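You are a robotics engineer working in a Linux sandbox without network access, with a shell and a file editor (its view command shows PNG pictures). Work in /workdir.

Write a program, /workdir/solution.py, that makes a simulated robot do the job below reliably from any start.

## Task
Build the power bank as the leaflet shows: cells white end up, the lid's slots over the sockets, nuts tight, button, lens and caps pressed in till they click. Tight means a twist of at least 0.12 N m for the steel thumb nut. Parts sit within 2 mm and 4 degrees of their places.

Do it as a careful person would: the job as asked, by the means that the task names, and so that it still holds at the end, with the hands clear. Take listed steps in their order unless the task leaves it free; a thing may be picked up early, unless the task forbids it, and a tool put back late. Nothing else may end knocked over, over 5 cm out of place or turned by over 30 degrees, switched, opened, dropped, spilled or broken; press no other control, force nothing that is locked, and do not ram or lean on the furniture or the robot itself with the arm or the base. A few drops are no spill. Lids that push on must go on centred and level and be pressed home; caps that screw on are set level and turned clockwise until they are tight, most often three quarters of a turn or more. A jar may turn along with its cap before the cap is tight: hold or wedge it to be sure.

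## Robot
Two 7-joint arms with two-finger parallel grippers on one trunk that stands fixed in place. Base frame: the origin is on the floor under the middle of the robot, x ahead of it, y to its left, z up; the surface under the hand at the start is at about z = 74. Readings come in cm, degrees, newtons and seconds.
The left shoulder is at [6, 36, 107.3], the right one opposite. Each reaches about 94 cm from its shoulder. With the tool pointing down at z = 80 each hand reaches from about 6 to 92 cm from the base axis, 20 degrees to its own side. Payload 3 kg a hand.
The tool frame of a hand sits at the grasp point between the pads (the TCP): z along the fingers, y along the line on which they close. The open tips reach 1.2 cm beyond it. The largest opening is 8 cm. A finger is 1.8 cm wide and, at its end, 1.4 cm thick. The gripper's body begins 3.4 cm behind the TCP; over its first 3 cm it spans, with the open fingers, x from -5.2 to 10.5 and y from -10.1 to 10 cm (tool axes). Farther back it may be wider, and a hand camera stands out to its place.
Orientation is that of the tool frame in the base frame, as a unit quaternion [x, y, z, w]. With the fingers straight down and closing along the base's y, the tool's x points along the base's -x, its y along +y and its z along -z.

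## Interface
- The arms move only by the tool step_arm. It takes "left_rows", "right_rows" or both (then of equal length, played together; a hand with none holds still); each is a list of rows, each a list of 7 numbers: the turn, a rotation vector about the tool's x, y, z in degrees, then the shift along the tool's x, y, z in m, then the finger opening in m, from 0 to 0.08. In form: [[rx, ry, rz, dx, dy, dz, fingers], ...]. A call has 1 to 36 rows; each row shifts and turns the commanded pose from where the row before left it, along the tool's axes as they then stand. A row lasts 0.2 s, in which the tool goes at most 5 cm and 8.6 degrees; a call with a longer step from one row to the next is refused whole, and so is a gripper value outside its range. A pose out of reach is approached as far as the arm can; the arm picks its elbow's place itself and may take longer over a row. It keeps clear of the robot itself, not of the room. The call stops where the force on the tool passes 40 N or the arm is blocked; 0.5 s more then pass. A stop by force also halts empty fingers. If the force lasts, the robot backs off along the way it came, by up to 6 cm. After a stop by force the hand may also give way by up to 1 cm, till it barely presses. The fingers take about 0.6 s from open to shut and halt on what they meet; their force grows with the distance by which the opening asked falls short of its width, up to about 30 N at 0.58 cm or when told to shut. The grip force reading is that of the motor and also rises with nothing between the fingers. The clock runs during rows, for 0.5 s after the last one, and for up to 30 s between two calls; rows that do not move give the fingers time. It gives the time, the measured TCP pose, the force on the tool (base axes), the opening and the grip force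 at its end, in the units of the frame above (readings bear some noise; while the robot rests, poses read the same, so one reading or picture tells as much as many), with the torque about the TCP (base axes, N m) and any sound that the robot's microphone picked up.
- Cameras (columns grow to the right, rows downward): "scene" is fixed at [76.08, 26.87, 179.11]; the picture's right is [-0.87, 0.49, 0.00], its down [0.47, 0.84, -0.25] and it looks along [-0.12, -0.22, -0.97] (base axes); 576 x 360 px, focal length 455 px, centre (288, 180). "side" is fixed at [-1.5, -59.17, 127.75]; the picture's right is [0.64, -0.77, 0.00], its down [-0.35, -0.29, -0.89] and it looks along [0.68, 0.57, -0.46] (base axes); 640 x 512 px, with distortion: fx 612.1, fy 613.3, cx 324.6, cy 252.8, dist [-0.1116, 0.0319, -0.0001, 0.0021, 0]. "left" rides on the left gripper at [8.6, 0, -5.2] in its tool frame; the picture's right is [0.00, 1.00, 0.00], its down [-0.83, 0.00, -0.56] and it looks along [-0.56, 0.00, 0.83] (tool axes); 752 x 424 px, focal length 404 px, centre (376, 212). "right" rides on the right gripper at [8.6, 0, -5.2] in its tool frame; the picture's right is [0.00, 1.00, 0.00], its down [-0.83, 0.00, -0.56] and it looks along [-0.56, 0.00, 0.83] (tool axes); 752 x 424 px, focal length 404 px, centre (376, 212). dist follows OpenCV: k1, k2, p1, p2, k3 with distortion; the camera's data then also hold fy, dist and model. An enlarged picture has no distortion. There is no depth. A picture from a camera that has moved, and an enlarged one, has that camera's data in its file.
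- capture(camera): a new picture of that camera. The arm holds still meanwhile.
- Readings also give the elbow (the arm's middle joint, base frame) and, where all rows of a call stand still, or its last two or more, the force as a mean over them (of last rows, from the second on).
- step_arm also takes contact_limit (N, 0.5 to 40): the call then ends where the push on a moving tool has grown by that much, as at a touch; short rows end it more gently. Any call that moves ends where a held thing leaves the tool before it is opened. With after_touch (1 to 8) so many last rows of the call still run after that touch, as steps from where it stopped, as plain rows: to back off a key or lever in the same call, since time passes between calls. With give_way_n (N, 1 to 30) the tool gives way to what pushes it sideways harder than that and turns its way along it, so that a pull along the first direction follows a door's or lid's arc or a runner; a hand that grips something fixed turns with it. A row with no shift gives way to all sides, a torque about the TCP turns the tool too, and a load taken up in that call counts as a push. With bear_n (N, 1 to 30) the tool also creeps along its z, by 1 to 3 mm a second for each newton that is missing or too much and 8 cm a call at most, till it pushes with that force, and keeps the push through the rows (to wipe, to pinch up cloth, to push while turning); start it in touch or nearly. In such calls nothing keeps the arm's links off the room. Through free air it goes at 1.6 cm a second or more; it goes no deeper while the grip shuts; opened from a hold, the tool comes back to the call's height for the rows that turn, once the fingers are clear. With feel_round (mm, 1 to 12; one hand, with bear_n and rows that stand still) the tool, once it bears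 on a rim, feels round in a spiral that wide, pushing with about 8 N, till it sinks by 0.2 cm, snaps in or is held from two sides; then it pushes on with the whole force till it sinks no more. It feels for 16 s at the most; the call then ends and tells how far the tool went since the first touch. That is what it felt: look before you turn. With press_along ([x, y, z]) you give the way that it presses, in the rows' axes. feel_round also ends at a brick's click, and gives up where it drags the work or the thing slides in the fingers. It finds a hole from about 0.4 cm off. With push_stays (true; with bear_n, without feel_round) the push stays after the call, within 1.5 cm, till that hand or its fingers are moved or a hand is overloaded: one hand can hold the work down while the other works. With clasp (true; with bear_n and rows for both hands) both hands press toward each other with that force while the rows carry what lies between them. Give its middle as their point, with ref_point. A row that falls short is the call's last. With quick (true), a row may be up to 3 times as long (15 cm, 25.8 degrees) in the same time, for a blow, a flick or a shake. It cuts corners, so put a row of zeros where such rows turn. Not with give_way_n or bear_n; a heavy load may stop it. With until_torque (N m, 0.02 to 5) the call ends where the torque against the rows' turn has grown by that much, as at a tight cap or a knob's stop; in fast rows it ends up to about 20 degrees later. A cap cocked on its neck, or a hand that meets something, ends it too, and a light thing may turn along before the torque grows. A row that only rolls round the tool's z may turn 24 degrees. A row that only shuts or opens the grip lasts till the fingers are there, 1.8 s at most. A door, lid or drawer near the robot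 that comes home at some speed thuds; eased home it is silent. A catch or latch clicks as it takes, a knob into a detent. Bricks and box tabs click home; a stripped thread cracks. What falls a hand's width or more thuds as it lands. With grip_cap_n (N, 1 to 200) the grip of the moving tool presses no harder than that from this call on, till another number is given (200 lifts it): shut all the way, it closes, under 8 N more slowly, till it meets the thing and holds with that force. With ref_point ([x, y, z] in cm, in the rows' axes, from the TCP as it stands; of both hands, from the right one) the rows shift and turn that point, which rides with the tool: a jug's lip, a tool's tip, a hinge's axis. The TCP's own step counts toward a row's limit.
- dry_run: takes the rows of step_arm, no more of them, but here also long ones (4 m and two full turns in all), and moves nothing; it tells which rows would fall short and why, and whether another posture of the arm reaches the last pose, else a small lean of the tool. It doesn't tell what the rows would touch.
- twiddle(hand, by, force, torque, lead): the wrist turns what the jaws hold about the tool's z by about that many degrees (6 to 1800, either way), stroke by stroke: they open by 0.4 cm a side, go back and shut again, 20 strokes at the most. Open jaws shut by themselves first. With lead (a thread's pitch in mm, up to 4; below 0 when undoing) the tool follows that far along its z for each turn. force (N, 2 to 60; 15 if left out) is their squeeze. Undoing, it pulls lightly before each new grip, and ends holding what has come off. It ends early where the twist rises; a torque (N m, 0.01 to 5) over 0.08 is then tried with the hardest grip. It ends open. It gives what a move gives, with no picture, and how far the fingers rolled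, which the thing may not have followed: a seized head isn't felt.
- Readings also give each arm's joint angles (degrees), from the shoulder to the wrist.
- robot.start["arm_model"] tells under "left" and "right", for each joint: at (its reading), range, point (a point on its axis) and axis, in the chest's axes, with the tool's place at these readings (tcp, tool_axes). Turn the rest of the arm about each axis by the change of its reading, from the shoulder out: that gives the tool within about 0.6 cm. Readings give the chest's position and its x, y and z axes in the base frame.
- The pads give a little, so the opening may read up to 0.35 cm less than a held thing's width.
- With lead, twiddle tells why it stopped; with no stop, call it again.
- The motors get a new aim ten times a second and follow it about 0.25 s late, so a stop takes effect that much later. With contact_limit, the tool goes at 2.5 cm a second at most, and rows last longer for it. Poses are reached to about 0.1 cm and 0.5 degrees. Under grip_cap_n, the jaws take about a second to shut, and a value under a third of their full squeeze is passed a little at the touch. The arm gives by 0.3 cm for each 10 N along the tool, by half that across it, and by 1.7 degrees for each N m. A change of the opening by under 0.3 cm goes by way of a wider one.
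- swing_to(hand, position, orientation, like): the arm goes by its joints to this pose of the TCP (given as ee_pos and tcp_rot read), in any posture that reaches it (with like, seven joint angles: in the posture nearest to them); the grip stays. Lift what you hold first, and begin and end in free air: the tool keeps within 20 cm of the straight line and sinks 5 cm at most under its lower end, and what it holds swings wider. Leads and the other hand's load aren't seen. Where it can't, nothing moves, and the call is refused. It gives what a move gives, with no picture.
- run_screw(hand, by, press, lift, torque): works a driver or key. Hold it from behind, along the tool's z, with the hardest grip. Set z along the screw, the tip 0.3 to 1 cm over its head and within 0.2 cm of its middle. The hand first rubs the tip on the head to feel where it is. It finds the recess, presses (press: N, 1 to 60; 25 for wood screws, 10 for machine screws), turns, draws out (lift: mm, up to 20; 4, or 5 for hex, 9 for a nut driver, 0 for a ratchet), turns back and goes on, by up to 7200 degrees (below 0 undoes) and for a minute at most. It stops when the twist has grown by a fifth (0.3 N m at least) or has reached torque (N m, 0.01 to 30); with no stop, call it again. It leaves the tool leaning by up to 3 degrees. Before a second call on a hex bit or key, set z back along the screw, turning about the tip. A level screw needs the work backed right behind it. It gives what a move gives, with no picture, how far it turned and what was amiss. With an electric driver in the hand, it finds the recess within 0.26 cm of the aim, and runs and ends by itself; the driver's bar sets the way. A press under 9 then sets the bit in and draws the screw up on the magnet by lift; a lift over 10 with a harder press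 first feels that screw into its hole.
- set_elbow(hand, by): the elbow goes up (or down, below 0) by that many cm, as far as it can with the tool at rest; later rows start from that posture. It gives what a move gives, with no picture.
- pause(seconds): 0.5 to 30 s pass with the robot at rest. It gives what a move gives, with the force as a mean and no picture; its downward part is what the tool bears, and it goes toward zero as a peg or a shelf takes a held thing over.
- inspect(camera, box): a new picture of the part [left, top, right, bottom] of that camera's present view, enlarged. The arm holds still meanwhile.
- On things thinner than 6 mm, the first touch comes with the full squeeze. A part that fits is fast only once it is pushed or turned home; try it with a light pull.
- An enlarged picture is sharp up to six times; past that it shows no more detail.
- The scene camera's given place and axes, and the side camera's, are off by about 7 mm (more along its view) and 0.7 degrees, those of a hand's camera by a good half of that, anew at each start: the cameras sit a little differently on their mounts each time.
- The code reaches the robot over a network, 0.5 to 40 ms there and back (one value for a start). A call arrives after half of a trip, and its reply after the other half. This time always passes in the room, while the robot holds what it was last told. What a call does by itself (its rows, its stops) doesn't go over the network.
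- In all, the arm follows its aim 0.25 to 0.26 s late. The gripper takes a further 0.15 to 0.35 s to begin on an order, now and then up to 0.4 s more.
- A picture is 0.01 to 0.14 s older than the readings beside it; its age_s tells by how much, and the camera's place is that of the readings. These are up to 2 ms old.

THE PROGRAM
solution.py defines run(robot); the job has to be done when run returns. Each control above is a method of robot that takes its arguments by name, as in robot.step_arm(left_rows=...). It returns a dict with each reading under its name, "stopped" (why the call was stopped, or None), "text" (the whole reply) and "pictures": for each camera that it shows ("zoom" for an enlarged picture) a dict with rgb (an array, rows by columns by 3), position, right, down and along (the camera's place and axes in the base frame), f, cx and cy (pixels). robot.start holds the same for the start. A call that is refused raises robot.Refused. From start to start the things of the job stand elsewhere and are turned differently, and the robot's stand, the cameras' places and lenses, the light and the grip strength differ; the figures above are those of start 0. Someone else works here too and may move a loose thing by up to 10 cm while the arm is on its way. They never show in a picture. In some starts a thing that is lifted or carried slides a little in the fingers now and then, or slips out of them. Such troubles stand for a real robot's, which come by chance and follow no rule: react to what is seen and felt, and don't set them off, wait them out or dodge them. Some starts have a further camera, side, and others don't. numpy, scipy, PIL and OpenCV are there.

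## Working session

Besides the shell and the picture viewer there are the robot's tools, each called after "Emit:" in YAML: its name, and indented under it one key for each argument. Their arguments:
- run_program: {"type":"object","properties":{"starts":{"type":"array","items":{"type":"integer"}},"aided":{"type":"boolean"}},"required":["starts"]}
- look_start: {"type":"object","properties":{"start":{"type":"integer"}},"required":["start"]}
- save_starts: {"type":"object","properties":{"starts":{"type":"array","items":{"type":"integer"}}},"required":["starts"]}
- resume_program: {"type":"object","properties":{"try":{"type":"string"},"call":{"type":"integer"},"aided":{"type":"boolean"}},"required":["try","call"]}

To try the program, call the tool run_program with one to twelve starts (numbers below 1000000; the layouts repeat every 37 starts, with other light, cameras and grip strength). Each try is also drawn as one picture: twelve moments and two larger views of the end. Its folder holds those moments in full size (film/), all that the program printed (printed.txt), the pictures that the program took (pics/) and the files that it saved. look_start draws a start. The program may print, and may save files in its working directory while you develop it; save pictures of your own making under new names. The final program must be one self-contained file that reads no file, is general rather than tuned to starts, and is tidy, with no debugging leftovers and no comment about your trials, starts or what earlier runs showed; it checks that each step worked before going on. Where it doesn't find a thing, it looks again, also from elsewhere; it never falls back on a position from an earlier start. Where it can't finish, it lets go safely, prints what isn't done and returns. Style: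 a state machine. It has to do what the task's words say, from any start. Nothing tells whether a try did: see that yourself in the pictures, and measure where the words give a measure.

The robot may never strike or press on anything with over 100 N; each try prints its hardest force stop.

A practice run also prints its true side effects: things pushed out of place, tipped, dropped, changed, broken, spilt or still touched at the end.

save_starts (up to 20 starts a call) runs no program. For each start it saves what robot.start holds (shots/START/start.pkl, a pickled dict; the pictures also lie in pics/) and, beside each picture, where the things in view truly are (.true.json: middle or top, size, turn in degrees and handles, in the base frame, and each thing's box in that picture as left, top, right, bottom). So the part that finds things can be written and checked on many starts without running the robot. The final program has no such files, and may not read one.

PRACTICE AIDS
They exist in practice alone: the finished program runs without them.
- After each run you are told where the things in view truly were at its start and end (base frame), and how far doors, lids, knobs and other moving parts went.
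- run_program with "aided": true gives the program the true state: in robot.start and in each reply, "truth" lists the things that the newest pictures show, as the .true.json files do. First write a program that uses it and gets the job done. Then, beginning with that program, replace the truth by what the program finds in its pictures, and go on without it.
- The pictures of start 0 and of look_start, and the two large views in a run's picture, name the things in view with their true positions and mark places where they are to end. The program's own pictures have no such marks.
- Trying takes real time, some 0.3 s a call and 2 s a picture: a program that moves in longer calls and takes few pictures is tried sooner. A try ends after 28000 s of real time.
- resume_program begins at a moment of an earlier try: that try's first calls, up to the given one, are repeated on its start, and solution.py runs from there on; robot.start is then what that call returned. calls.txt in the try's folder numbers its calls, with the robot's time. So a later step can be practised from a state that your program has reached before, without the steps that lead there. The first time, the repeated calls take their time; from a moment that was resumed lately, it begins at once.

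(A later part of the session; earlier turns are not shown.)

```bash
cd /workdir; cat src/j_looking.py src/e_robot.py
```

```text
# ----------------------------------------------------------------------------------------------
# Moving about over the table, and looking at it
# ----------------------------------------------------------------------------------------------

SURVEY_STOPS = [(47, 19, -29), (65, 17, -29), (83, 17, -28)]     # x, and y for the left and the right camera
SURVEY_SHIFTS = [(0, 0), (-4, 7), (5, -9), (-4, -6), (3, 12)]
CALIBRATION_VIEWS = [(175, 80, 27, 5), (90, 56, 27, 0), (0, 56, 28, 11), (0, 35, 32, 0), (-45, 56, 27, 0)]
CLEAR_HEIGHT, SWING_SAG = TABLE + 12.5, 5.0
SLIDES = [(0, 0, 0), *((0, dz, 0) for dz in (0.4, -0.4, 0.8, 1.2)), (0.4, 0, 0), (-0.4, 0, 0),
          *((0, dz, sign * pitch) for pitch in (8, 17, 28, 42) for dz in (0, 0.5) for sign in (1, -1))]


class Setback(Exception):
    """Something didn't go as planned."""


class OutOfReach(Setback):
    """An arm has turned out not to reach a pose, which is barred from now on."""


class Workplace:
    def __init__(self, robot):
        self.rig = Rig(robot)
        self.bench = None
        self.held = None
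        self.headroom = 0.0         # grows when a hand meets something on its way
        self.looks = Counter()      # how often each sort of look was taken, so that the next is from elsewhere

    def crossing_height(self, hand, goal):
        """The height at which a hand, and what it holds, can cross over to the goal."""
        relief = table_relief(self.bench.things() if self.bench else [])
        own = finger_points(0.0, MAX_OPENING)[::5]
        if self.held and self.held.hand is hand:
            own = np.vstack([own, apply(inverse(self.held.hold.grip), self.held.kind.shape.skin)])
        start, end = (placed(pose, (*pose[:2, 3], 0)) for pose in (hand.aim, goal))
        clouds = (np.vstack([body_points(hand, raised(pose, CLEAR_HEIGHT)) - CLEAR_HEIGHT * EZ, apply(pose, own)])
                  for pose in [start, *hand.line(start, end, pace=3, degrees=15)])
        return self.headroom + max(max(2 + relief.intrusion(cloud, 2), CLEAR_HEIGHT - cloud[:, 2].min()) for cloud in clouds)

    def travel(self, hand, goal, *beyond, opening=None):
        """Takes a hand up, across and down to the goal, if it reaches that and the poses beyond."""
        pace = 3 if self.held and self.held.hand is hand else 4.8
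        height, stopped = self.crossing_height(hand, goal), None
        start, end = (at_least(pose, height + SWING_SAG) for pose in (hand.aim, goal))
        if (via := hand.past_tangle([start, *hand.line(start, end)])) is not None:
            stopped = (start[2, 3] > hand.aim[2, 3] and hand.move(start, pace=pace, rest=0)) or hand.swing(via)
        way = [at_least(hand.aim, height), at_least(goal, height), goal]
        if not stopped and not hand.can_go(*way, *beyond):
            last = [goal, *beyond][-1]
            trouble = OutOfReach if hand.reaches(last) else Setback
            hand.barred.append(last)
            raise trouble(f"the {hand.name} hand doesn't get to {last[:3, 3].round()}")
        if stopped := stopped or hand.move(*way, rest=2, pace=pace, opening=opening):
            self.headroom = min(self.headroom + 3 * ("force" in stopped), 9)
            raise Setback(f"the {hand.name} hand was stopped on its way: {stopped}")

    def park(self, hand):
        home = pointing((42, 48 * hand.side, 108))
        if distance(hand.aim[:3, 3], home[:3, 3]) > 1:
            self.travel(hand, home)

    def photograph_table(self):
        """Pictures of the whole table from above, as (hand, wide view, its four quarters enlarged)."""
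        dx, dy = SURVEY_SHIFTS[self.looks["survey"] % len(SURVEY_SHIFTS)]
        self.looks["survey"] += 1
        pictures = []
        for x, *ys in SURVEY_STOPS:
            ways = {}
            for hand, y in zip(self.rig.hands, ys):
                hand.opening = MAX_OPENING
                goal = hand.seeing((x + dx, y + dy, TABLE), 46, tipped(0, 34.3), 180)
                ways[hand] = hand.way(at_least(hand.aim, 110), goal) + [goal] * 2
            self.rig.play(ways)
            for hand in self.rig.hands:
                size = hand.picture_size
                corners = [size * (a, b) for a in (0, 0.44) for b in (0, 0.44)]
                pictures.append((hand, hand.picture(), [hand.picture(np.r_[c, c + 0.56 * size]) for c in corners]))
        return pictures

    def calibrate_camera(self, hand, base):
        """Finds a camera's true mount from views of the base. Returns the base's pose, or None if they don't agree."""
        def viewpoint(azimuth, elevation, away, aside):
            yaw = -hand.side * azimuth
            direction = tipped(yaw if elevation < 56 else yaw + 180, abs(56 - elevation))
            return hand.seeing(apply(base, (0, 0, 3)) + aside * hand.side * EY, away, direction, yaw)

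        self.park(self.rig.other(hand))
        views, swerve = [], 20 * (self.looks[hand] % 3)
        self.looks[hand] += 1
        for azimuth, *rest in CALIBRATION_VIEWS:
            for more in (0, 15, -15, 30, -30):
                if hand.reaches(pose := viewpoint(azimuth - swerve * np.sign(azimuth) + more, *rest)):
                    with suppress(OutOfReach):
                        self.travel(hand, pose, opening=4)
                        views.append(hand.zoom(apply(base, BASE.skin), 1.0))
                        break
        if len(views) < 4:
            return None
        fingers = [(hand.picture(np.tile(hand.picture_size, 2) * (0.266, 0.533, 0.734, 1)), finger_edges(hand.width))]
        base, mount = rough_mount(views, BASE, base, hand.mount)
        base, mount = fit_mount(views, fingers, BASE, base, STANDING, mount, 0.2)
        if support(views, BASE, base) < 0.5:
            return None
        hand.mount = mount
        return base

    def viewpoints(self, part):
        """A free hand and two poses from which its camera sees a part well, from different sides."""
        things = self.bench.things(but=part)
        relief, options = table_relief(things), []
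        offset = 11 * self.looks["close"] % 30
        self.looks["close"] += 1
        for hand, lean, yaw in itertools.product(self.rig.hands, (0, 15, 30), range(offset, 360, 30)):
            pose = at_least(hand.seeing(part.middle, 24 + 0.2 * lean, tipped(hand.heading(part.middle), lean), yaw), CLEAR_HEIGHT + 1.5)
            if hand.reaches(pose) and relief.intrusion(body_points(hand, pose), 2) < -2:
                eye = (pose @ hand.mount)[:3, 3]
                cost = (part.hidden(eye, things) + 0.004 * abs(angle_between(eye - part.middle, EZ) - 36)
                        + 0.004 * abs(hand.stretch(pose) - 52) + 0.0005 * abs(hand.roll(pose))
                        + 0.001 * distance(pose[:3, 3], hand.aim[:3, 3]))
                options.append((cost, hand, pose, eye - part.middle))
        if not options:
            return None, []
        _, hand, first, sight = min(options, key=lambda option: option[0])
        second = min((option for option in options if option[1] is hand),
                     key=lambda option: option[0] + 0.02 * abs(angle_between(option[3], sight) - 47))[2]
        return hand, [first, second]

    def close_views(self, part):
        hand, poses = self.viewpoints(part)
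        views = []
        for pose in poses:
            self.park(self.rig.other(hand))
            self.travel(hand, pose, opening=MAX_OPENING)
            views.append(hand.zoom(part.skin, 1.2 + part.leeway))
            views[-1].balance(self.bench.things())
        return views

    def still_held(self):
        """Whether the held part is in the fingers, as far as they can tell."""
        return not self.rig.drops and self.held.hand.width > 0.5 * self.held.hold.width - 0.15

    def fits_in_hand(self, *helpers):
        """Fits the held part where it is thought to be, then as it may have slid. Yields (support, pose)."""
        hand, part = self.held.hand, self.held.part
        if not self.still_held():
            raise Setback(f"the {part.kind.name} has left the {hand.name} hand")
        views = [camera.zoom(part.skin, 0.9) for camera in (hand, *helpers)]
        screens, pads = [(finger_solids(hand.width), hand.pose)], hand.pose @ shift(0, 0, 0.6)
        guesses = [(pads @ shift(dx, 0, dz) @ turn(EY, pitch), [0.15, 0.04, 0.2, 2, 5, 2], 0.25) for dx, dz, pitch in SLIDES]
        for moved, spread, reach in [(pads, [0.03, 0.03, 0.03, 0.7, 0.7, 0.7], 0.06), *guesses]:
            pose = fit_pose(views, part.kind.shape, moved @ inverse(pads) @ part.pose, spread, reach, screens, about=moved)
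            yield support(views, part.kind.shape, pose, screens, 0.04), pose

    def has_slid(self):
        """Whether the hand's own camera shows the held part elsewhere than it is thought to be."""
        fits = self.fits_in_hand()
        as_thought, _ = next(fits)
        return as_thought < 0.4 or (as_thought < 0.78 and any(score > as_thought + 0.2 for score, _ in fits))

    def measure_hold(self, helper):
        """Measures with both hands' cameras how the held part sits in the fingers. Returns whether it could."""
        held, best = self.held, (0.45, None)
        for fit in itertools.islice(self.fits_in_hand(helper), 1, None):
            best = max(best, fit, key=lambda pair: pair[0])
            if best[0] > 0.85:
                break
        if best[1] is not None:
            grip = inverse(best[1]) @ held.hand.pose
            coaxial = np.linalg.norm(grip[:2, 3]) < 0.2 and angle_between(grip[:3, 2], -EZ) < 5
            held.hold = Hold(grip, held.hold.width, held.hold.cost, held.hold.seats and (coaxial or held.kind is not NUT))
        return best[1] is not None
# ----------------------------------------------------------------------------------------------
# The robot's hands
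# ----------------------------------------------------------------------------------------------

DOWN = frame((0, 0, 0), -EZ, -EX)
MAX_ROWS, MAX_OPENING = 36, 8.0
MIN_STRETCH, MAX_STRETCH, MAX_ROLL = 24.0, 71.2, 150.0
UPPER_ARM, FOREARM = 32.66, 39.28


def leaning(direction):
    """The least turn that takes straight down to this direction."""
    return turn(np.cross(-EZ, direction), angle_between(-EZ, direction))


def pointing(origin, direction=-EZ, yaw=0.0):
    """The tool pose with the fingers along direction. At yaw 0 the camera is on the robot's side."""
    return placed(leaning(direction) @ turn(EZ, yaw) @ DOWN, origin)


def tipped(heading, degrees):
    """Straight down, tipped by so many degrees toward a heading."""
    return (turn(EZ, heading) @ turn(EY, -degrees))[:3, :3] @ -EZ


def tool_yaw(pose):
    return yaw_of(inverse(leaning(pose[:3, 2])) @ pose @ inverse(DOWN))


def row_between(a, b, opening):
    step = untwist(inverse(a) @ b)
    return [*map(float, step[3:]), *map(float, step[:3] / 100), float(np.clip(opening, 0, MAX_OPENING)) / 100]


class Hand:
    def __init__(self, rig, name):
        self.rig, self.name = rig, name
        self.side = 1 if name == "left" else -1
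        self.shoulder = np.array([6.0, 36.0 * self.side, 107.3])
        self.read(rig.robot.start)
        picture = rig.robot.start["pictures"][name]
        self.mount = twist([8.645, 0, -5.24, -26.82, -26.82, 87.1])     # the camera's design place, until calibrated
        self.lens = {key: picture[key] for key in ("f", "cx", "cy")}
        self.picture_size = np.array(picture["rgb"].shape[1::-1])
        self.aim, self.opening = self.pose, min(self.width, MAX_OPENING)
        self.barred = []        # poses that the arm has turned out not to reach

    def read(self, reply):
        self.pose = shift(*reply[f"{self.name}_ee_pos"])
        self.pose[:3, :3] = Rotation.from_quat(reply[f"{self.name}_tcp_rot"]).as_matrix()
        self.width = reply[f"{self.name}_width"]
        self.joints = reply[f"{self.name}_joint angles"]

    def heading(self, point):
        return math.degrees(math.atan2(point[1] - self.shoulder[1], point[0] - self.shoulder[0]))

    def roll(self, pose):
        """How far the wrist is rolled from the middle of its range at this pose."""
        return wrap(tool_yaw(pose) - self.heading(pose[:3, 3]) + 45 * self.side)

    def wrist(self, pose):
        """The middle of the wrist joint at this pose."""
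        flange = pose[:3, 3] - 20.8 * pose[:3, 2]
        inward = self.shoulder - flange
        return flange + 8.8 * unit(inward - (inward @ pose[:3, 2]) * pose[:3, 2])

    def stretch(self, pose):
        return distance(self.wrist(pose), self.shoulder)

    def reaches(self, pose):
        return (MIN_STRETCH < self.stretch(pose) < MAX_STRETCH and abs(self.roll(pose)) < MAX_ROLL
                and not any(distance(pose[:2, 3], other[:2, 3]) < 2.5 and turn_between(pose, other) < 22 for other in self.barred))

    def posture(self, pose):
        """About the joint angles that put the tool at this pose with the elbow upright."""
        def corner(a, b, opposite):
            return math.degrees(math.acos(np.clip((a * a + b * b - opposite * opposite) / (2 * a * b), -1, 1)))

        wrist, span = self.wrist(pose), self.stretch(pose)
        heading = self.heading(wrist)
        shoulder = angle_between(wrist - self.shoulder, EZ) - corner(UPPER_ARM, span, FOREARM) - 14.6
        elbow = 206.8 - corner(UPPER_ARM, FOREARM, span)
        lean = 90 - angle_between(pose[:3, 2], turn(EZ, heading)[:3, 0])
        return [-self.side * heading, shoulder, 0.0, elbow, 0.0, 180 - shoulder - elbow - lean, self.side * self.roll(pose) - 45]

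    def past_tangle(self, poses):
        """The first pose of a way past where the upper arm is upright, for rows wind the shoulder up there; or None."""
        upright = [k for k, pose in enumerate(poses) if self.posture(pose)[1] < 8]
        if abs(self.joints[2]) > 65 or (upright and distance(poses[0][:2, 3], poses[-1][:2, 3]) > 6):
            return poses[min(max(upright, default=0) + 1, len(poses) - 1)]
        return None

    def swing(self, goal):
        """Goes to the goal by the joints, into a plain posture, if it can. Returns why it was stopped, or None."""
        try:
            reply = self.rig.call("swing_to", hand=self.name, position=goal[:3, 3].tolist(), like=self.posture(goal),
                                  orientation=Rotation.from_matrix(goal[:3, :3]).as_quat().tolist())
        except self.rig.robot.Refused:
            return None
        self.aim = self.pose if reply["stopped"] else goal
        return reply["stopped"]

    def line(self, start, goal, pace=4.8, degrees=8.0):
        """Poses along a straight way, with the wrist rolling inside its range."""
        yaws = [self.roll(p) + self.heading(p[:3, 3]) - 45 * self.side for p in (start, goal)]
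        if abs(wrap(yaws[1] - yaws[0])) < 15:
            yaws[1] = yaws[0] + wrap(yaws[1] - yaws[0])
        leans = [untwist(leaning(p[:3, 2]))[3:] for p in (start, goal)]
        swing = abs(yaws[1] - yaws[0]) + distance(*leans)
        count = max(1, math.ceil(distance(start[:3, 3], goal[:3, 3]) / pace - 1e-6), math.ceil(swing / degrees))
        return [placed(twist([0, 0, 0, *(leans[0] + t * (leans[1] - leans[0]))])
                       @ turn(EZ, yaws[0] + t * (yaws[1] - yaws[0])) @ DOWN,
                       start[:3, 3] + t * (goal[:3, 3] - start[:3, 3])) for t in np.arange(1, count + 1) / count]

    def way(self, *goals, **pace):
        poses = [self.aim]
        for goal in goals:
            poses += self.line(poses[-1], goal, **pace)
        return poses[1:]

    def move(self, *goals, opening=None, rest=1, pace=4.8, **options):
        """Goes through the goals and rests some rows. Returns why it was stopped, or None."""
        if opening is not None:
            self.opening = opening
        poses = self.way(*goals, pace=pace)
        return self.rig.play({self: poses + [poses[-1] if poses else self.aim] * rest}, **options)

    def settle(self, goal, point=(0, 0, 0), within=0.05, **options):
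        """Goes to the goal, and corrects the aim till a point of the tool is where it should be."""
        stopped = self.move(goal, rest=2, **options)
        for share in (0.85, 0.5, 0.4, 0.4):
            miss = apply(self.pose, point) - apply(goal, point)
            if stopped or np.abs(miss).max() < within or np.abs(miss).max() > 1:
                break
            self.aim = shift(*(share * miss)) @ self.aim
            stopped = self.move(goal, **options)
        return stopped

    def bear(self, force, *goals, **options):
        """Goes through the goals, or stands, while it presses straight down."""
        return self.move(*goals, bear_n=force, press_along=(-self.aim[2, :3]).tolist(), **options)

    def grip(self, force):
        self.move(opening=0, grip_cap_n=force)

    def can_go(self, *goals):
        poses = [self.aim, *self.way(*goals, pace=25, degrees=30)]
        rows = [row_between(a, b, self.opening) for a, b in zip(poses, poses[1:])]
        return "every row is in reach" in self.rig.robot.dry_run(**{f"{self.name}_rows": rows})["text"]

    def seeing(self, target, away, direction=-EZ, yaw=0.0):
        """The tool pose from which the camera looks at the target from so far away."""
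        camera = pointing((0, 0, 0), direction, yaw) @ self.mount
        return pointing(np.asarray(target) - away * camera[:3, 2] - camera[:3, 3], direction, yaw)

    def picture(self, box=None):
        if box is None:
            picture = self.rig.robot.capture(camera=self.name)["pictures"][self.name]
        else:
            picture = self.rig.robot.inspect(camera=self.name, box=[int(b) for b in box])["pictures"]["zoom"]
        return View(picture, self.pose, self.mount, [(finger_solids(self.width), self.pose)])

    def zoom(self, points, margin_cm=0.0):
        """A picture enlarged so that it just holds the points."""
        seen = apply(inverse(self.pose @ self.mount), np.atleast_2d(points))
        pixels = [self.lens["cx"], self.lens["cy"]] + self.lens["f"] * seen[:, :2] / np.maximum(seen[:, 2:], 1)
        half = np.ptp(pixels, axis=0) / 2 + margin_cm * self.lens["f"] / max(seen[:, 2].mean(), 1)
        half = np.clip((half / self.picture_size).max(), 1 / 12, 1 / 2) * self.picture_size
        middle = np.clip((pixels.min(0) + pixels.max(0)) / 2, half, self.picture_size - half)
        return self.picture(np.r_[middle - half, middle + half])


class Rig:
    def __init__(self, robot):
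        self.robot = robot
        self.clicks = self.drops = 0        # how often something was heard to snap in, and felt to leave the fingers
        self.left, self.right = self.hands = [Hand(self, "left"), Hand(self, "right")]

    def other(self, hand):
        return self.right if hand is self.left else self.left

    def call(self, control, **arguments):
        reply = getattr(self.robot, control)(**arguments)
        for hand in self.hands:
            hand.read(reply)
        self.clicks += bool(re.search("heard:.*(snap|click)", reply["text"]))
        self.drops += "left the tool" in reply["text"]
        return reply

    def play(self, ways, **options):
        """Plays a list of poses for one hand or for both. Returns why it was stopped, or None."""
        count = max(map(len, ways.values()))
        for first in range(0, count, MAX_ROWS):
            rows = {}
            for hand, way in ways.items():
                poses = [hand.aim] + (way + way[-1:] * (count - len(way)))[first:first + MAX_ROWS]
                rows[f"{hand.name}_rows"] = [row_between(a, b, hand.opening) for a, b in zip(poses, poses[1:])]
                hand.aim = poses[-1]
            stopped = self.call("step_arm", **rows, **options)["stopped"]
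            if not stopped and "bear_n" not in options and any(distance(h.aim[:3, 3], h.pose[:3, 3]) > 2 for h in ways):
                stopped = "the arm fell short"
            if stopped or "bear_n" in options:
                for hand in ways:
                    kept_turn = "row's line" in str(stopped) and turn_between(hand.aim, hand.pose) < 0.8
                    hand.aim = placed(hand.aim, hand.pose[:3, 3]) if kept_turn else hand.pose
            if stopped:
                return stopped
        return None
```

```bash
cd /workdir; cat src/i_plan.py src/h_room.py
```

```text
# ----------------------------------------------------------------------------------------------
# The leaflet's steps, and the search for the cheapest run of moves that gets a part to its place
# ----------------------------------------------------------------------------------------------

@dataclass(eq=False)
class Step:
    kind: Kind
    place: tuple        # in the base's frame
    entry: float        # how far over its place the part begins to fit closely
    drop: float         # from how far over its place it may be let go
    stand: float        # how far over its place it may be when it meets something, and still be rightly entered


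LID_SEAT = 8.87
STEPS = [
    *(Step(CELL, (k * CELL_PITCH, y, 1.1), 1.5, 1.3, 0.5) for y in (ROW_Y, -ROW_Y) for k in (-1.5, 1.5, -0.5, 0.5)),
    Step(CHARGER, (0, 0, 1.1), 2.05, 1.45, 0.5),
    *(Step(BAR, (0, y, 7.03), 0.8, 0.85, 0.3) for y in (ROW_Y, -ROW_Y)),
    Step(SOCKET_BOARD, (0, 0, 7.89), 2.4, 1.3, 0.5),
    Step(SLEEVE, (0, 0, 1.1), 7.0, 0.1, 0.18),
    Step(LID, (0, 0, LID_SEAT), 1.45, 0.75, 0.3),
    *(Step(NUT, (x, 0, LID_SEAT + 0.72), 0.75, 0.3, 0.64) for x in (-STUD_X, STUD_X)),
    Step(BUTTON, (-1.3, 1.7, 9.13), 0.5, 0.15, 0.24),
    Step(LENS, (1.3, 1.7, 9.03), 0.6, 0.15, 0.3),
    *(Step(CAP, (x, -1.7, 9.1), 0.52, 0.15, 0.24) for x in (-1.3, 1.3)),
]
FITS = [(0.7, 0.35, 0.0), (0.45, 0.15, 0.7), (0.22, 0.08, 2.0)]     # a finger's gap, its margin, and their cost
SHUT = [(0.0, 0.12, 0.0)]
BODY_MARGINS = [(0.75, 0.0), (0.5, 2.0)]                            # the gripper's margin, and its cost
MAX_TILT, MAX_SLOPE, MAX_LEAN = 52, 20, 10
HAND_OVER_COST, PUT_DOWN_COST, DRAG_COST = 4.0, 3.0, 14.0
MEETING_POINT = np.array([52.0, -2.0, TABLE + 24])


@dataclass(eq=False)
class Held:
    hand: Hand
    kind: Kind
    hold: Hold

    @property
    def part(self):
        return Part(self.kind, self.hand.pose @ inverse(self.hold.grip))


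@dataclass(eq=False)
class Move:
    name: str
    cost: float
    hand: Hand
    tool: np.ndarray        # the hand's pose at the moment that matters
    opening: float
    part: Part              # and the part's
    result: object          # a Held, a loose Part, or None when the part is where it was to go
    rise: float = 0.0       # how far over that pose the fingers have to stay
    slide: np.ndarray = None


def hover_over(tool):
    """The pose over this one at which the fingers are above every loose thing."""
    return raised(tool, max(4.0, TABLE + 10.2 - tool[2, 3]))


def leaned_out(hand, tool):
    """The pose turned a little about the fingertips so that the arm reaches it more easily."""
    tips = apply(tool, (0, 0, FINGER_TIP))
    angle = min(2.7 * (hand.stretch(tool) - MAX_STRETCH + 1.2), MAX_LEAN)
    return shift(*tips) @ leaning(tipped(hand.heading(tips), angle)) @ shift(*-tips) @ tool


class Site:
    """The surroundings of a point on the table."""

    def __init__(self, things, centre, radius=12):
        self.things = things
        self.fine, self.coarse = Relief(things, centre, radius, 0.05), Relief(things, centre, radius + 28, 0.25)

    def stance(self, hand, tool, width, drop=0.0, fits=FITS):
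        """The best (cost, opening, rise) with which a hand fits at a pose, or at most `drop` over it. None if it can't."""
        fingers = []
        for gap, margin, cost in fits:
            opening = min(width + 2 * gap, MAX_OPENING)
            rise = max(self.fine.intrusion(apply(tool, finger_points(width, opening)), margin) + 0.1, 0.0)
            fingers += [(cost, opening, rise)] * int(rise <= drop)
            if not rise:
                break
        body = body_points(hand, tool) if fingers else None
        for margin, extra in BODY_MARGINS if fingers else []:
            if (least := self.coarse.intrusion(body, margin) + 0.15) <= drop:
                return min((cost + extra + 2.5 * max(rise, least), opening, max(rise, least)) for cost, opening, rise in fingers)
        return None


def cheapest(moves):
    return min(filter(None, moves), key=lambda move: move.cost, default=None)


class Planner:
    """Plans for parts of one kind: to a step's place or, with no step, out of the way to a bare patch of the table."""

    def __init__(self, rig, things, kind, step=None, place=None):
        self.rig, self.things, self.kind, self.step, self.place = rig, things, kind, step, place
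        self.site, self.seat = cache(self.site), cache(self.seat)

    def site(self, part, radius=12):
        """The surroundings of a loose part, or with None those of the step's place."""
        if part is None:
            return Site(self.things, self.place[:3, 3])
        return Site([thing for thing in self.things if thing[1] is not part.pose], part.middle, radius)

    def strain(self, hand, tool):
        """How awkward a pose near the table is for a hand, or None if it won't do."""
        tilt, slope = angle_between(tool[:3, 2], -EZ), abs(90 - angle_between(tool[:3, 1], EZ))
        if tilt > MAX_TILT or slope > MAX_SLOPE or not hand.reaches(tool):
            return None
        return tilt / 30 + slope / 10 + 0.25 * max(0.0, hand.stretch(tool) - 66) + abs(hand.roll(tool)) / 200

    def at(self, name, site, hand, hold, part, pose, result, drop=0.0):
        """The move in which a hand has this hold on a part at a pose, or None."""
        tool = pose @ hold.grip
        if tool[2, 2] > -0.5:
            return None
        if name == "pick" and hand.stretch(tool) > MAX_STRETCH - 1.2:
            tool = leaned_out(hand, tool)
        if (strain := self.strain(hand, tool)) is not None and (stance := site.stance(hand, tool, hold.width, drop)):
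            return Move(name, strain + stance[0], hand, tool, stance[1], part or Part(self.kind, pose), result, stance[2])
        return None

    def pick(self, part, hand, hold):
        site, held, best = self.site(part), Held(hand, self.kind, hold), None
        moves = filter(None, (self.at("pick", site, hand, hold, part, part.pose @ t, held) for t in self.kind.turns))
        for move in sorted(moves, key=lambda move: move.cost):
            if best is None or move.cost + hold.cost < best.cost:
                move.cost += hold.cost + 3 * part.hidden((hover_over(move.tool) @ hand.mount)[:3, 3], site.things)
                best = cheapest([best, move])
        return best

    def easy_to_pick(self, part, limit):
        return any((move := self.pick(part, hand, hold)) and move.cost < limit
                   for hold in sorted(self.kind.holds, key=lambda hold: hold.cost) if hold.cost < limit
                   for hand in self.rig.hands)

    def seat(self, hand, hold, target=None):
        if not self.step or not hold.seats:
            return None
        poses = [self.place @ t for t in self.kind.turns] if target is None else [target.pose]
        drop = self.step.drop + (0 if hold in self.kind.holds else 0.25)     # a hold as it turned out gets some leeway
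        return cheapest(self.at("carry", self.site(None), hand, hold, None, pose, None, drop) for pose in poses)

    @cached_property
    def free_site(self):
        """The middle of the widest bare patch of table that both hands reach, and its surroundings."""
        relief = table_relief(self.things)
        spots = np.array(list(itertools.product(range(40, 66), range(-26, 22))), float)
        column, row = np.round((spots - relief.corner) / relief.pitch).astype(int).T
        low, tall = (cv2.distanceTransform(np.uint8(relief.widened[0] < height), cv2.DIST_L2, 5)[row, column] * relief.pitch
                     for height in (0.1, 3.5))
        room = 2 * np.minimum(low, 4.5 + self.kind.size / 2) + np.minimum(tall, 14)
        spot = spots[np.argmax(room - 0.1 * np.linalg.norm(spots - (52, -4), axis=1))]
        return spot, Site(self.things, spot)

    def put_down(self, held, rest):
        spot, site = self.free_site
        steady = any(rest is park for park in self.kind.parks)
        parts = [Part(self.kind, self.kind.resting(rest, *spot, TABLE, yaw), 1.0, sure=steady) for yaw in range(0, 360, 15)]
        move = cheapest(self.at("put_down", site, held.hand, held.hold, part, part.pose, part if self.step else None, 0.15)
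                        for part in parts if site.fine.intrusion(part.skin, 1.0) < 0.05)
        if move:
            move.cost += PUT_DOWN_COST + 2 * (not steady)
        return move

    def hand_over(self, held, hold):
        giver, taker = held.hand, self.rig.other(held.hand)
        own, other = ((round(h.width, 2), min(h.width + 1.2, MAX_OPENING)) for h in (held.hold, hold))
        grips = [grip for t in self.kind.turns if (grip := t @ hold.grip)[:3, 2] @ held.hold.grip[:3, 2] < -0.05]
        grips.sort(key=lambda grip: 2 * grip[:3, 2] @ held.hold.grip[:3, 2] - grip[:3, 0] @ held.hold.grip[:3, 0])
        for grip in grips[:5:2] if len(grips) > 4 else grips:
            if not grippers_clash(inverse(held.hold.grip) @ grip, own, other):
                apart = angle_between(grip[:3, 2], held.hold.grip[:3, 2])
                across = giver.side * (grip[:3, 2] - held.hold.grip[:3, 2])
                level = frame(MEETING_POINT, EY, -EX) @ inverse(frame(self.kind.middle, across, held.hold.grip[:3, 0]))
                moves = []
                for angle in range(0, 360, 15):
                    pose = shift(*MEETING_POINT) @ turn(EY, angle) @ shift(*-MEETING_POINT) @ level
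                    tools = [(giver, pose @ held.hold.grip), (taker, pose @ grip)]
                    if all(tool[2, 2] < 0.15 and abs(tool[0, 2]) < 0.6 and abs(hand.roll(tool)) < 130
                           and hand.reaches(tool) for hand, tool in tools):
                        cost = sum(abs(tool_yaw(tool)) / 150 + abs(tool[0, 2]) for _, tool in tools) + (180 - apart) / 60
                        moves.append(Move("hand_over", HAND_OVER_COST + hold.cost + cost, taker, pose @ grip, other[1],
                                          Part(self.kind, pose), Held(taker, self.kind, hold)))
                if moves:
                    return cheapest(moves)
        return None

    def presses(self, site, part):
        """The poses in which a hand can rest its shut fingertips on a part, as (cost, hand, pose, lever), best first."""
        found = []
        leans = [-EZ, *(tipped(heading, tilt) for tilt in (12, 24, 36) for heading in range(0, 360, 45))]
        for direction, yaw in itertools.product(leans, range(0, 360, 45)):
            tool = pointing((0, 0, 0), direction, yaw + (yaw_of(part.pose) if direction[2] == -1 else 0))
            tips = apply(tool, finger_points(0.0, 0.0))
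            lowest = tips[tips[:, 2] < tips[:, 2].min() + 0.02].mean(0)
            for along in (0, 1.5, -1.5, 3, -3) if self.kind is BAR else (0,):
                lever = along * part.pose[:3, 0]
                point = np.r_[(part.middle + lever)[:2], top_of([part.body], (part.middle + lever)[None])[0]]
                pose = placed(tool, point - lowest)
                found += [(strain + 0.3 * abs(along), hand, pose, lever) for hand in self.rig.hands
                          if (strain := self.strain(hand, pose)) is not None and site.stance(hand, pose, 0.0, fits=SHUT)]
        return sorted(found, key=lambda press: press[0])

    def drag(self, part):
        """Slides a flat part under the fingertips, in one or two straight legs, to where it can be gripped."""
        site, skin = self.site(part, 26), part.skin
        presses = self.presses(site, part)
        stuck = max(site.fine.intrusion(skin, 0), 0) + 0.1
        rest = max(self.kind.rests, key=lambda rest: rest[2, :3] @ part.pose[2, :3])
        holds = sorted((hold for hold in self.kind.holds if (rest @ hold.grip)[2, 2] < -0.8), key=lambda hold: hold.cost)
        heading = yaw_of(part.pose @ inverse(rest))

        def legs(start, step, lengths):
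            for way in (turn(EZ, heading + angle)[:3, 0] for angle in range(0, 360, step)):
                free = itertools.takewhile(lambda t: site.fine.intrusion(skin + start + t * way, 0) < stuck, np.arange(0.5, 20, 0.5))
                yield from (t * way for t in free if t in lengths)

        @cache
        def ending(x, y):
            end = Part(self.kind, self.kind.resting(rest, part.middle[0] + x, part.middle[1] + y, TABLE, heading), 1.0)
            return site.fine.intrusion(end.skin, 0.7) < 0.05 and any(
                (move := self.at("pick", site, hand, hold, end, end.pose @ t, None)) and move.cost < 2.8
                for hold in holds[:4 if self.kind.small else 14] for hand in self.rig.hands for t in self.kind.turns[::3]) and end

        firsts = [np.zeros(3), *legs(np.zeros(3), 45, (3, 6, 9))] if presses else []
        ways = [(first, first + second) for first in firsts for second in legs(first, 15, (3, 4.5, 6, 9, 12, 15, 18))]
        for first, whole in sorted(ways, key=lambda way: distance(*way) + np.linalg.norm(way[0]) + 6 * way[0].any()):
            if end := ending(*np.round(whole[:2])):
                slide = first if first.any() else whole
                for cost, hand, tool, _ in sorted(presses[:60], key=lambda press: press[0] - 0.2 * press[3] @ unit(slide)):
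                    if all(hand.reaches(pose) and site.stance(hand, pose, 0.0, fits=SHUT)
                           for pose in (shift(*(t * slide)) @ tool for t in (1, 0.6, 0.3))):
                        return Move("drag", DRAG_COST + cost, hand, tool, 0.0, part, end, slide=slide)
        return None

    def outlook(self, node):
        """A lower bound of what it still costs to get a part in."""
        if node is None:
            return 0.0
        move = isinstance(node, Held) and self.seat(node.hand, node.hold)
        return min(move.cost if move else math.inf, self.least + PUT_DOWN_COST * isinstance(node, Held))

    @cached_property
    def least(self):
        move = cheapest(self.seat(hand, hold) for hand in self.rig.hands for hold in self.kind.holds)
        return move.cost if move else 0.0

    def options(self, node):
        """What may follow on a node, as (its least cost, what it leads to, the function that works it out)."""
        if isinstance(node, Held):
            yield 0.0, None, partial(self.seat, node.hand, node.hold)
            for k, rest in enumerate(self.kind.rests):
                yield PUT_DOWN_COST + self.least, k if self.step else None, partial(self.put_down, node, rest)
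            for hold in self.kind.holds:
                held = Held(self.rig.other(node.hand), self.kind, hold)
                yield HAND_OVER_COST + hold.cost + self.outlook(held), (held.hand, hold), partial(self.hand_over, node, hold)
        else:
            for hand, hold in itertools.product(self.rig.hands, self.kind.holds):
                yield hold.cost + self.outlook(Held(hand, self.kind, hold)), (hand, hold), partial(self.pick, node, hand, hold)
            if np.ptp(node.skin[:, 2]) < 2.4 and any(pose is node.pose for _, pose in self.things):
                yield DRAG_COST, node, partial(self.drag, node)

    def route(self, starts):
        """The cheapest moves from one of these nodes (loose parts, or a held one) to the place, or None."""
        queue, reached, order = [], set(), itertools.count()

        def offer(node, spent, moves):
            for bound, key, work_out in self.options(node):
                heapq.heappush(queue, (spent + bound, next(order), spent, moves, key, work_out))

        for start in starts:
            offer(start, 0.0, [])
        while queue:
            _, _, spent, moves, key, work_out = heapq.heappop(queue)
            if key in reached:
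                continue
            if work_out is None and key is None:
                return moves
            if work_out is None:
                reached.add(key)
                offer(moves[-1].result, spent, moves)
            elif move := work_out():
                spent += move.cost
                heapq.heappush(queue, (spent + self.outlook(move.result), next(order), spent, [*moves, move], key, None))
        return None


def next_route(rig, bench, steps, datum, held):
    """The moves to make next: those that rescue a part which the growing bank would hem in, else those of the first step."""
    def planner(kind, without=None):
        things = bench.things(but=without)
        if kind is steps[0].kind:
            return Planner(rig, things, kind, steps[0], datum @ shift(*steps[0].place))
        return Planner(rig, things, kind)

    def route_for(parts):
        kind = parts[0].kind
        if route := planner(kind).route(parts):
            return route
        gaps = {other: min(distance(other.middle, part.middle) for part in parts)
                for other in bench.loose if other not in parts and other.kind.parks}
        for other in sorted(gaps, key=gaps.get)[:3]:
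            if gaps[other] < 15 and planner(kind, other).route(parts) and (route := planner(other.kind).route([other])):
                return route
        return None

    def doomed(part):
        before = list(itertools.takewhile(lambda step: step.kind is not part.kind, steps))
        if part.doomed is None:
            later = [other.body for other in bench.loose if KINDS.index(other.kind) >= KINDS.index(part.kind)]
            bank = [(step.kind.shape, datum @ shift(*step.place)) for step in before]
            part.doomed = (distance(part.middle[:2], datum[:2, 3]) < 22 and (part.kind.small or part.kind is BAR)
                           and not Planner(rig, bench.fixed() + bank + later, part.kind).easy_to_pick(part, 4.5))
        return part.doomed and any(not step.kind.small for step in before)

    if held:
        return planner(held.kind).route([held])
    rescues = (route_for([part]) for part in bench.loose if part.sure and doomed(part))
    return next(filter(None, rescues), None) or route_for([part for part in bench.loose if part.kind is steps[0].kind])

# ----------------------------------------------------------------------------------------------
# Room for the hands. Nothing on the table overhangs, so a map of heights tells where a hand fits,
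# and a hand that fits can come and go straight from above.
# ----------------------------------------------------------------------------------------------

class Relief:
    def __init__(self, things, centre, radius, pitch):
        self.pitch, self.count = pitch, round(2 * radius / pitch)
        self.corner = np.asarray(centre[:2], float) - radius
        heights = np.zeros((self.count, self.count), np.float32)
        for shape, pose in things:
            if distance(apply(pose, shape.ball[0])[:2], centre[:2]) < 1.5 * radius + shape.ball[1]:
                for solid, corners in zip(shape.solids, shape.corners):
                    self.add(heights, solid, apply(pose, corners), pose)
        self.widened = {0: heights}

    def add(self, heights, solid, corners, pose):
        outline = cv2.convexHull(np.round((corners[:, :2] - self.corner) / self.pitch * 16).astype(np.int32))
        low = np.clip(outline.min((0, 1)) // 16 - 1, 0, self.count)
        high = np.clip(outline.max((0, 1)) // 16 + 2, 0, self.count)
        if (high > low).all():
            mask = cv2.fillConvexPoly(np.zeros((high - low)[::-1], np.uint8), outline - np.int32(16 * low), 1, shift=4)
            rows, columns = np.nonzero(mask) + low[::-1, None]
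            normals = solid[0] @ pose[:3, :3].T
            up = normals[:, 2] > 0.05
            places = np.c_[columns, rows] * self.pitch + self.corner
            tops = ((solid[1] + normals @ pose[:3, 3])[up] - places @ normals[up, :2].T) / normals[up, 2]
            heights[rows, columns] = np.maximum(heights[rows, columns], np.minimum(tops.min(1), corners[:, 2].max()) - TABLE)

    def intrusion(self, points, margin):
        """How far the points would have to rise to be clear of all that is within the margin of them."""
        cells = round(margin / self.pitch)
        if cells not in self.widened:
            self.widened[cells] = cv2.dilate(self.widened[0],
                                             cv2.getStructuringElement(cv2.MORPH_ELLIPSE, (2 * cells + 1,) * 2))
        index = np.clip((points[..., :2] - self.corner) / self.pitch + 0.5, 0, self.count - 1).astype(int)
        return (self.widened[cells][index[..., 1], index[..., 0]] + TABLE - points[..., 2]).max(-1)


def table_relief(things):
    return Relief(things, (60, 0), 85, 0.25)


def gripper_shape():
    """The gripper's body, its camera and the wrist, in the tool's frame."""
    shape = Shape().block(0, 0, -10.3, -3.4, 6.6, 20.4).block(-4.2, 0, -9, -4.0, 2.0, 9)
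    return shape.block(6.9, 0, -9.5, -3.4, 7.2, 5).barrel(0, 0, -25, -10.3, 5.5)


GRIPPER = gripper_shape()
GRIPPER_POINTS = GRIPPER.skin[np.unique(np.round(GRIPPER.skin / 0.9), axis=0, return_index=True)[1]]
WRIST_BALL = 7.0 * np.array([unit(p) for p in itertools.product((-1, 0, 1), (-1, 0, 1), (-1, -0.4, 0)) if any(p)])


@cache
def finger_points(width, opening):
    """Points on the room that the fingers, which widen from their tips, sweep between two openings (tool's frame)."""
    square = [(a, b) for a in np.linspace(-1, 1, 7) for b in np.linspace(0, 1, 8)]
    rim = [(a, b) for a, b in square if abs(a) == 1 or b in (0, 1)]
    points = np.array([(a * (FINGER_HALF_WIDTH + 0.045 * up),
                        width / 2 + b * ((opening - width) / 2 + min(FINGER_THICKNESS + 0.31 * up, 2.65)), FINGER_TIP - up)
                       for up in np.arange(0, 4.7, 0.33) for a, b in (rim if up else square)])
    return np.vstack([points, points * [1, -1, 1]])


@cache
def finger_room(width, opening):
    left, right = np.split(finger_points(width, opening), 2)
    return Shape().hull(left).hull(right)


def grippers_clash(link, a, b):
    """Whether two grippers would touch. `link` is b's pose in a's frame; a and b are their (width, opening)."""
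    for pose, own, other in ((link, a, b), (inverse(link), b, a)):
        fingers = np.vstack([apply(pose @ shift(0, 0, -back), finger_points(*other)) for back in (0, 1.5)])
        body = apply(pose, GRIPPER_POINTS)
        if (finger_room(*own).holds_any(fingers, 0.05) or GRIPPER.holds_any(np.vstack([fingers, body]), 0.8)
                or finger_room(*own).holds_any(body, 0.8)):
            return True
    return False


def body_points(hand, pose):
    """Points on a hand's gripper and wrist at this pose."""
    return np.vstack([apply(pose, GRIPPER_POINTS), hand.wrist(pose) + WRIST_BALL])
```

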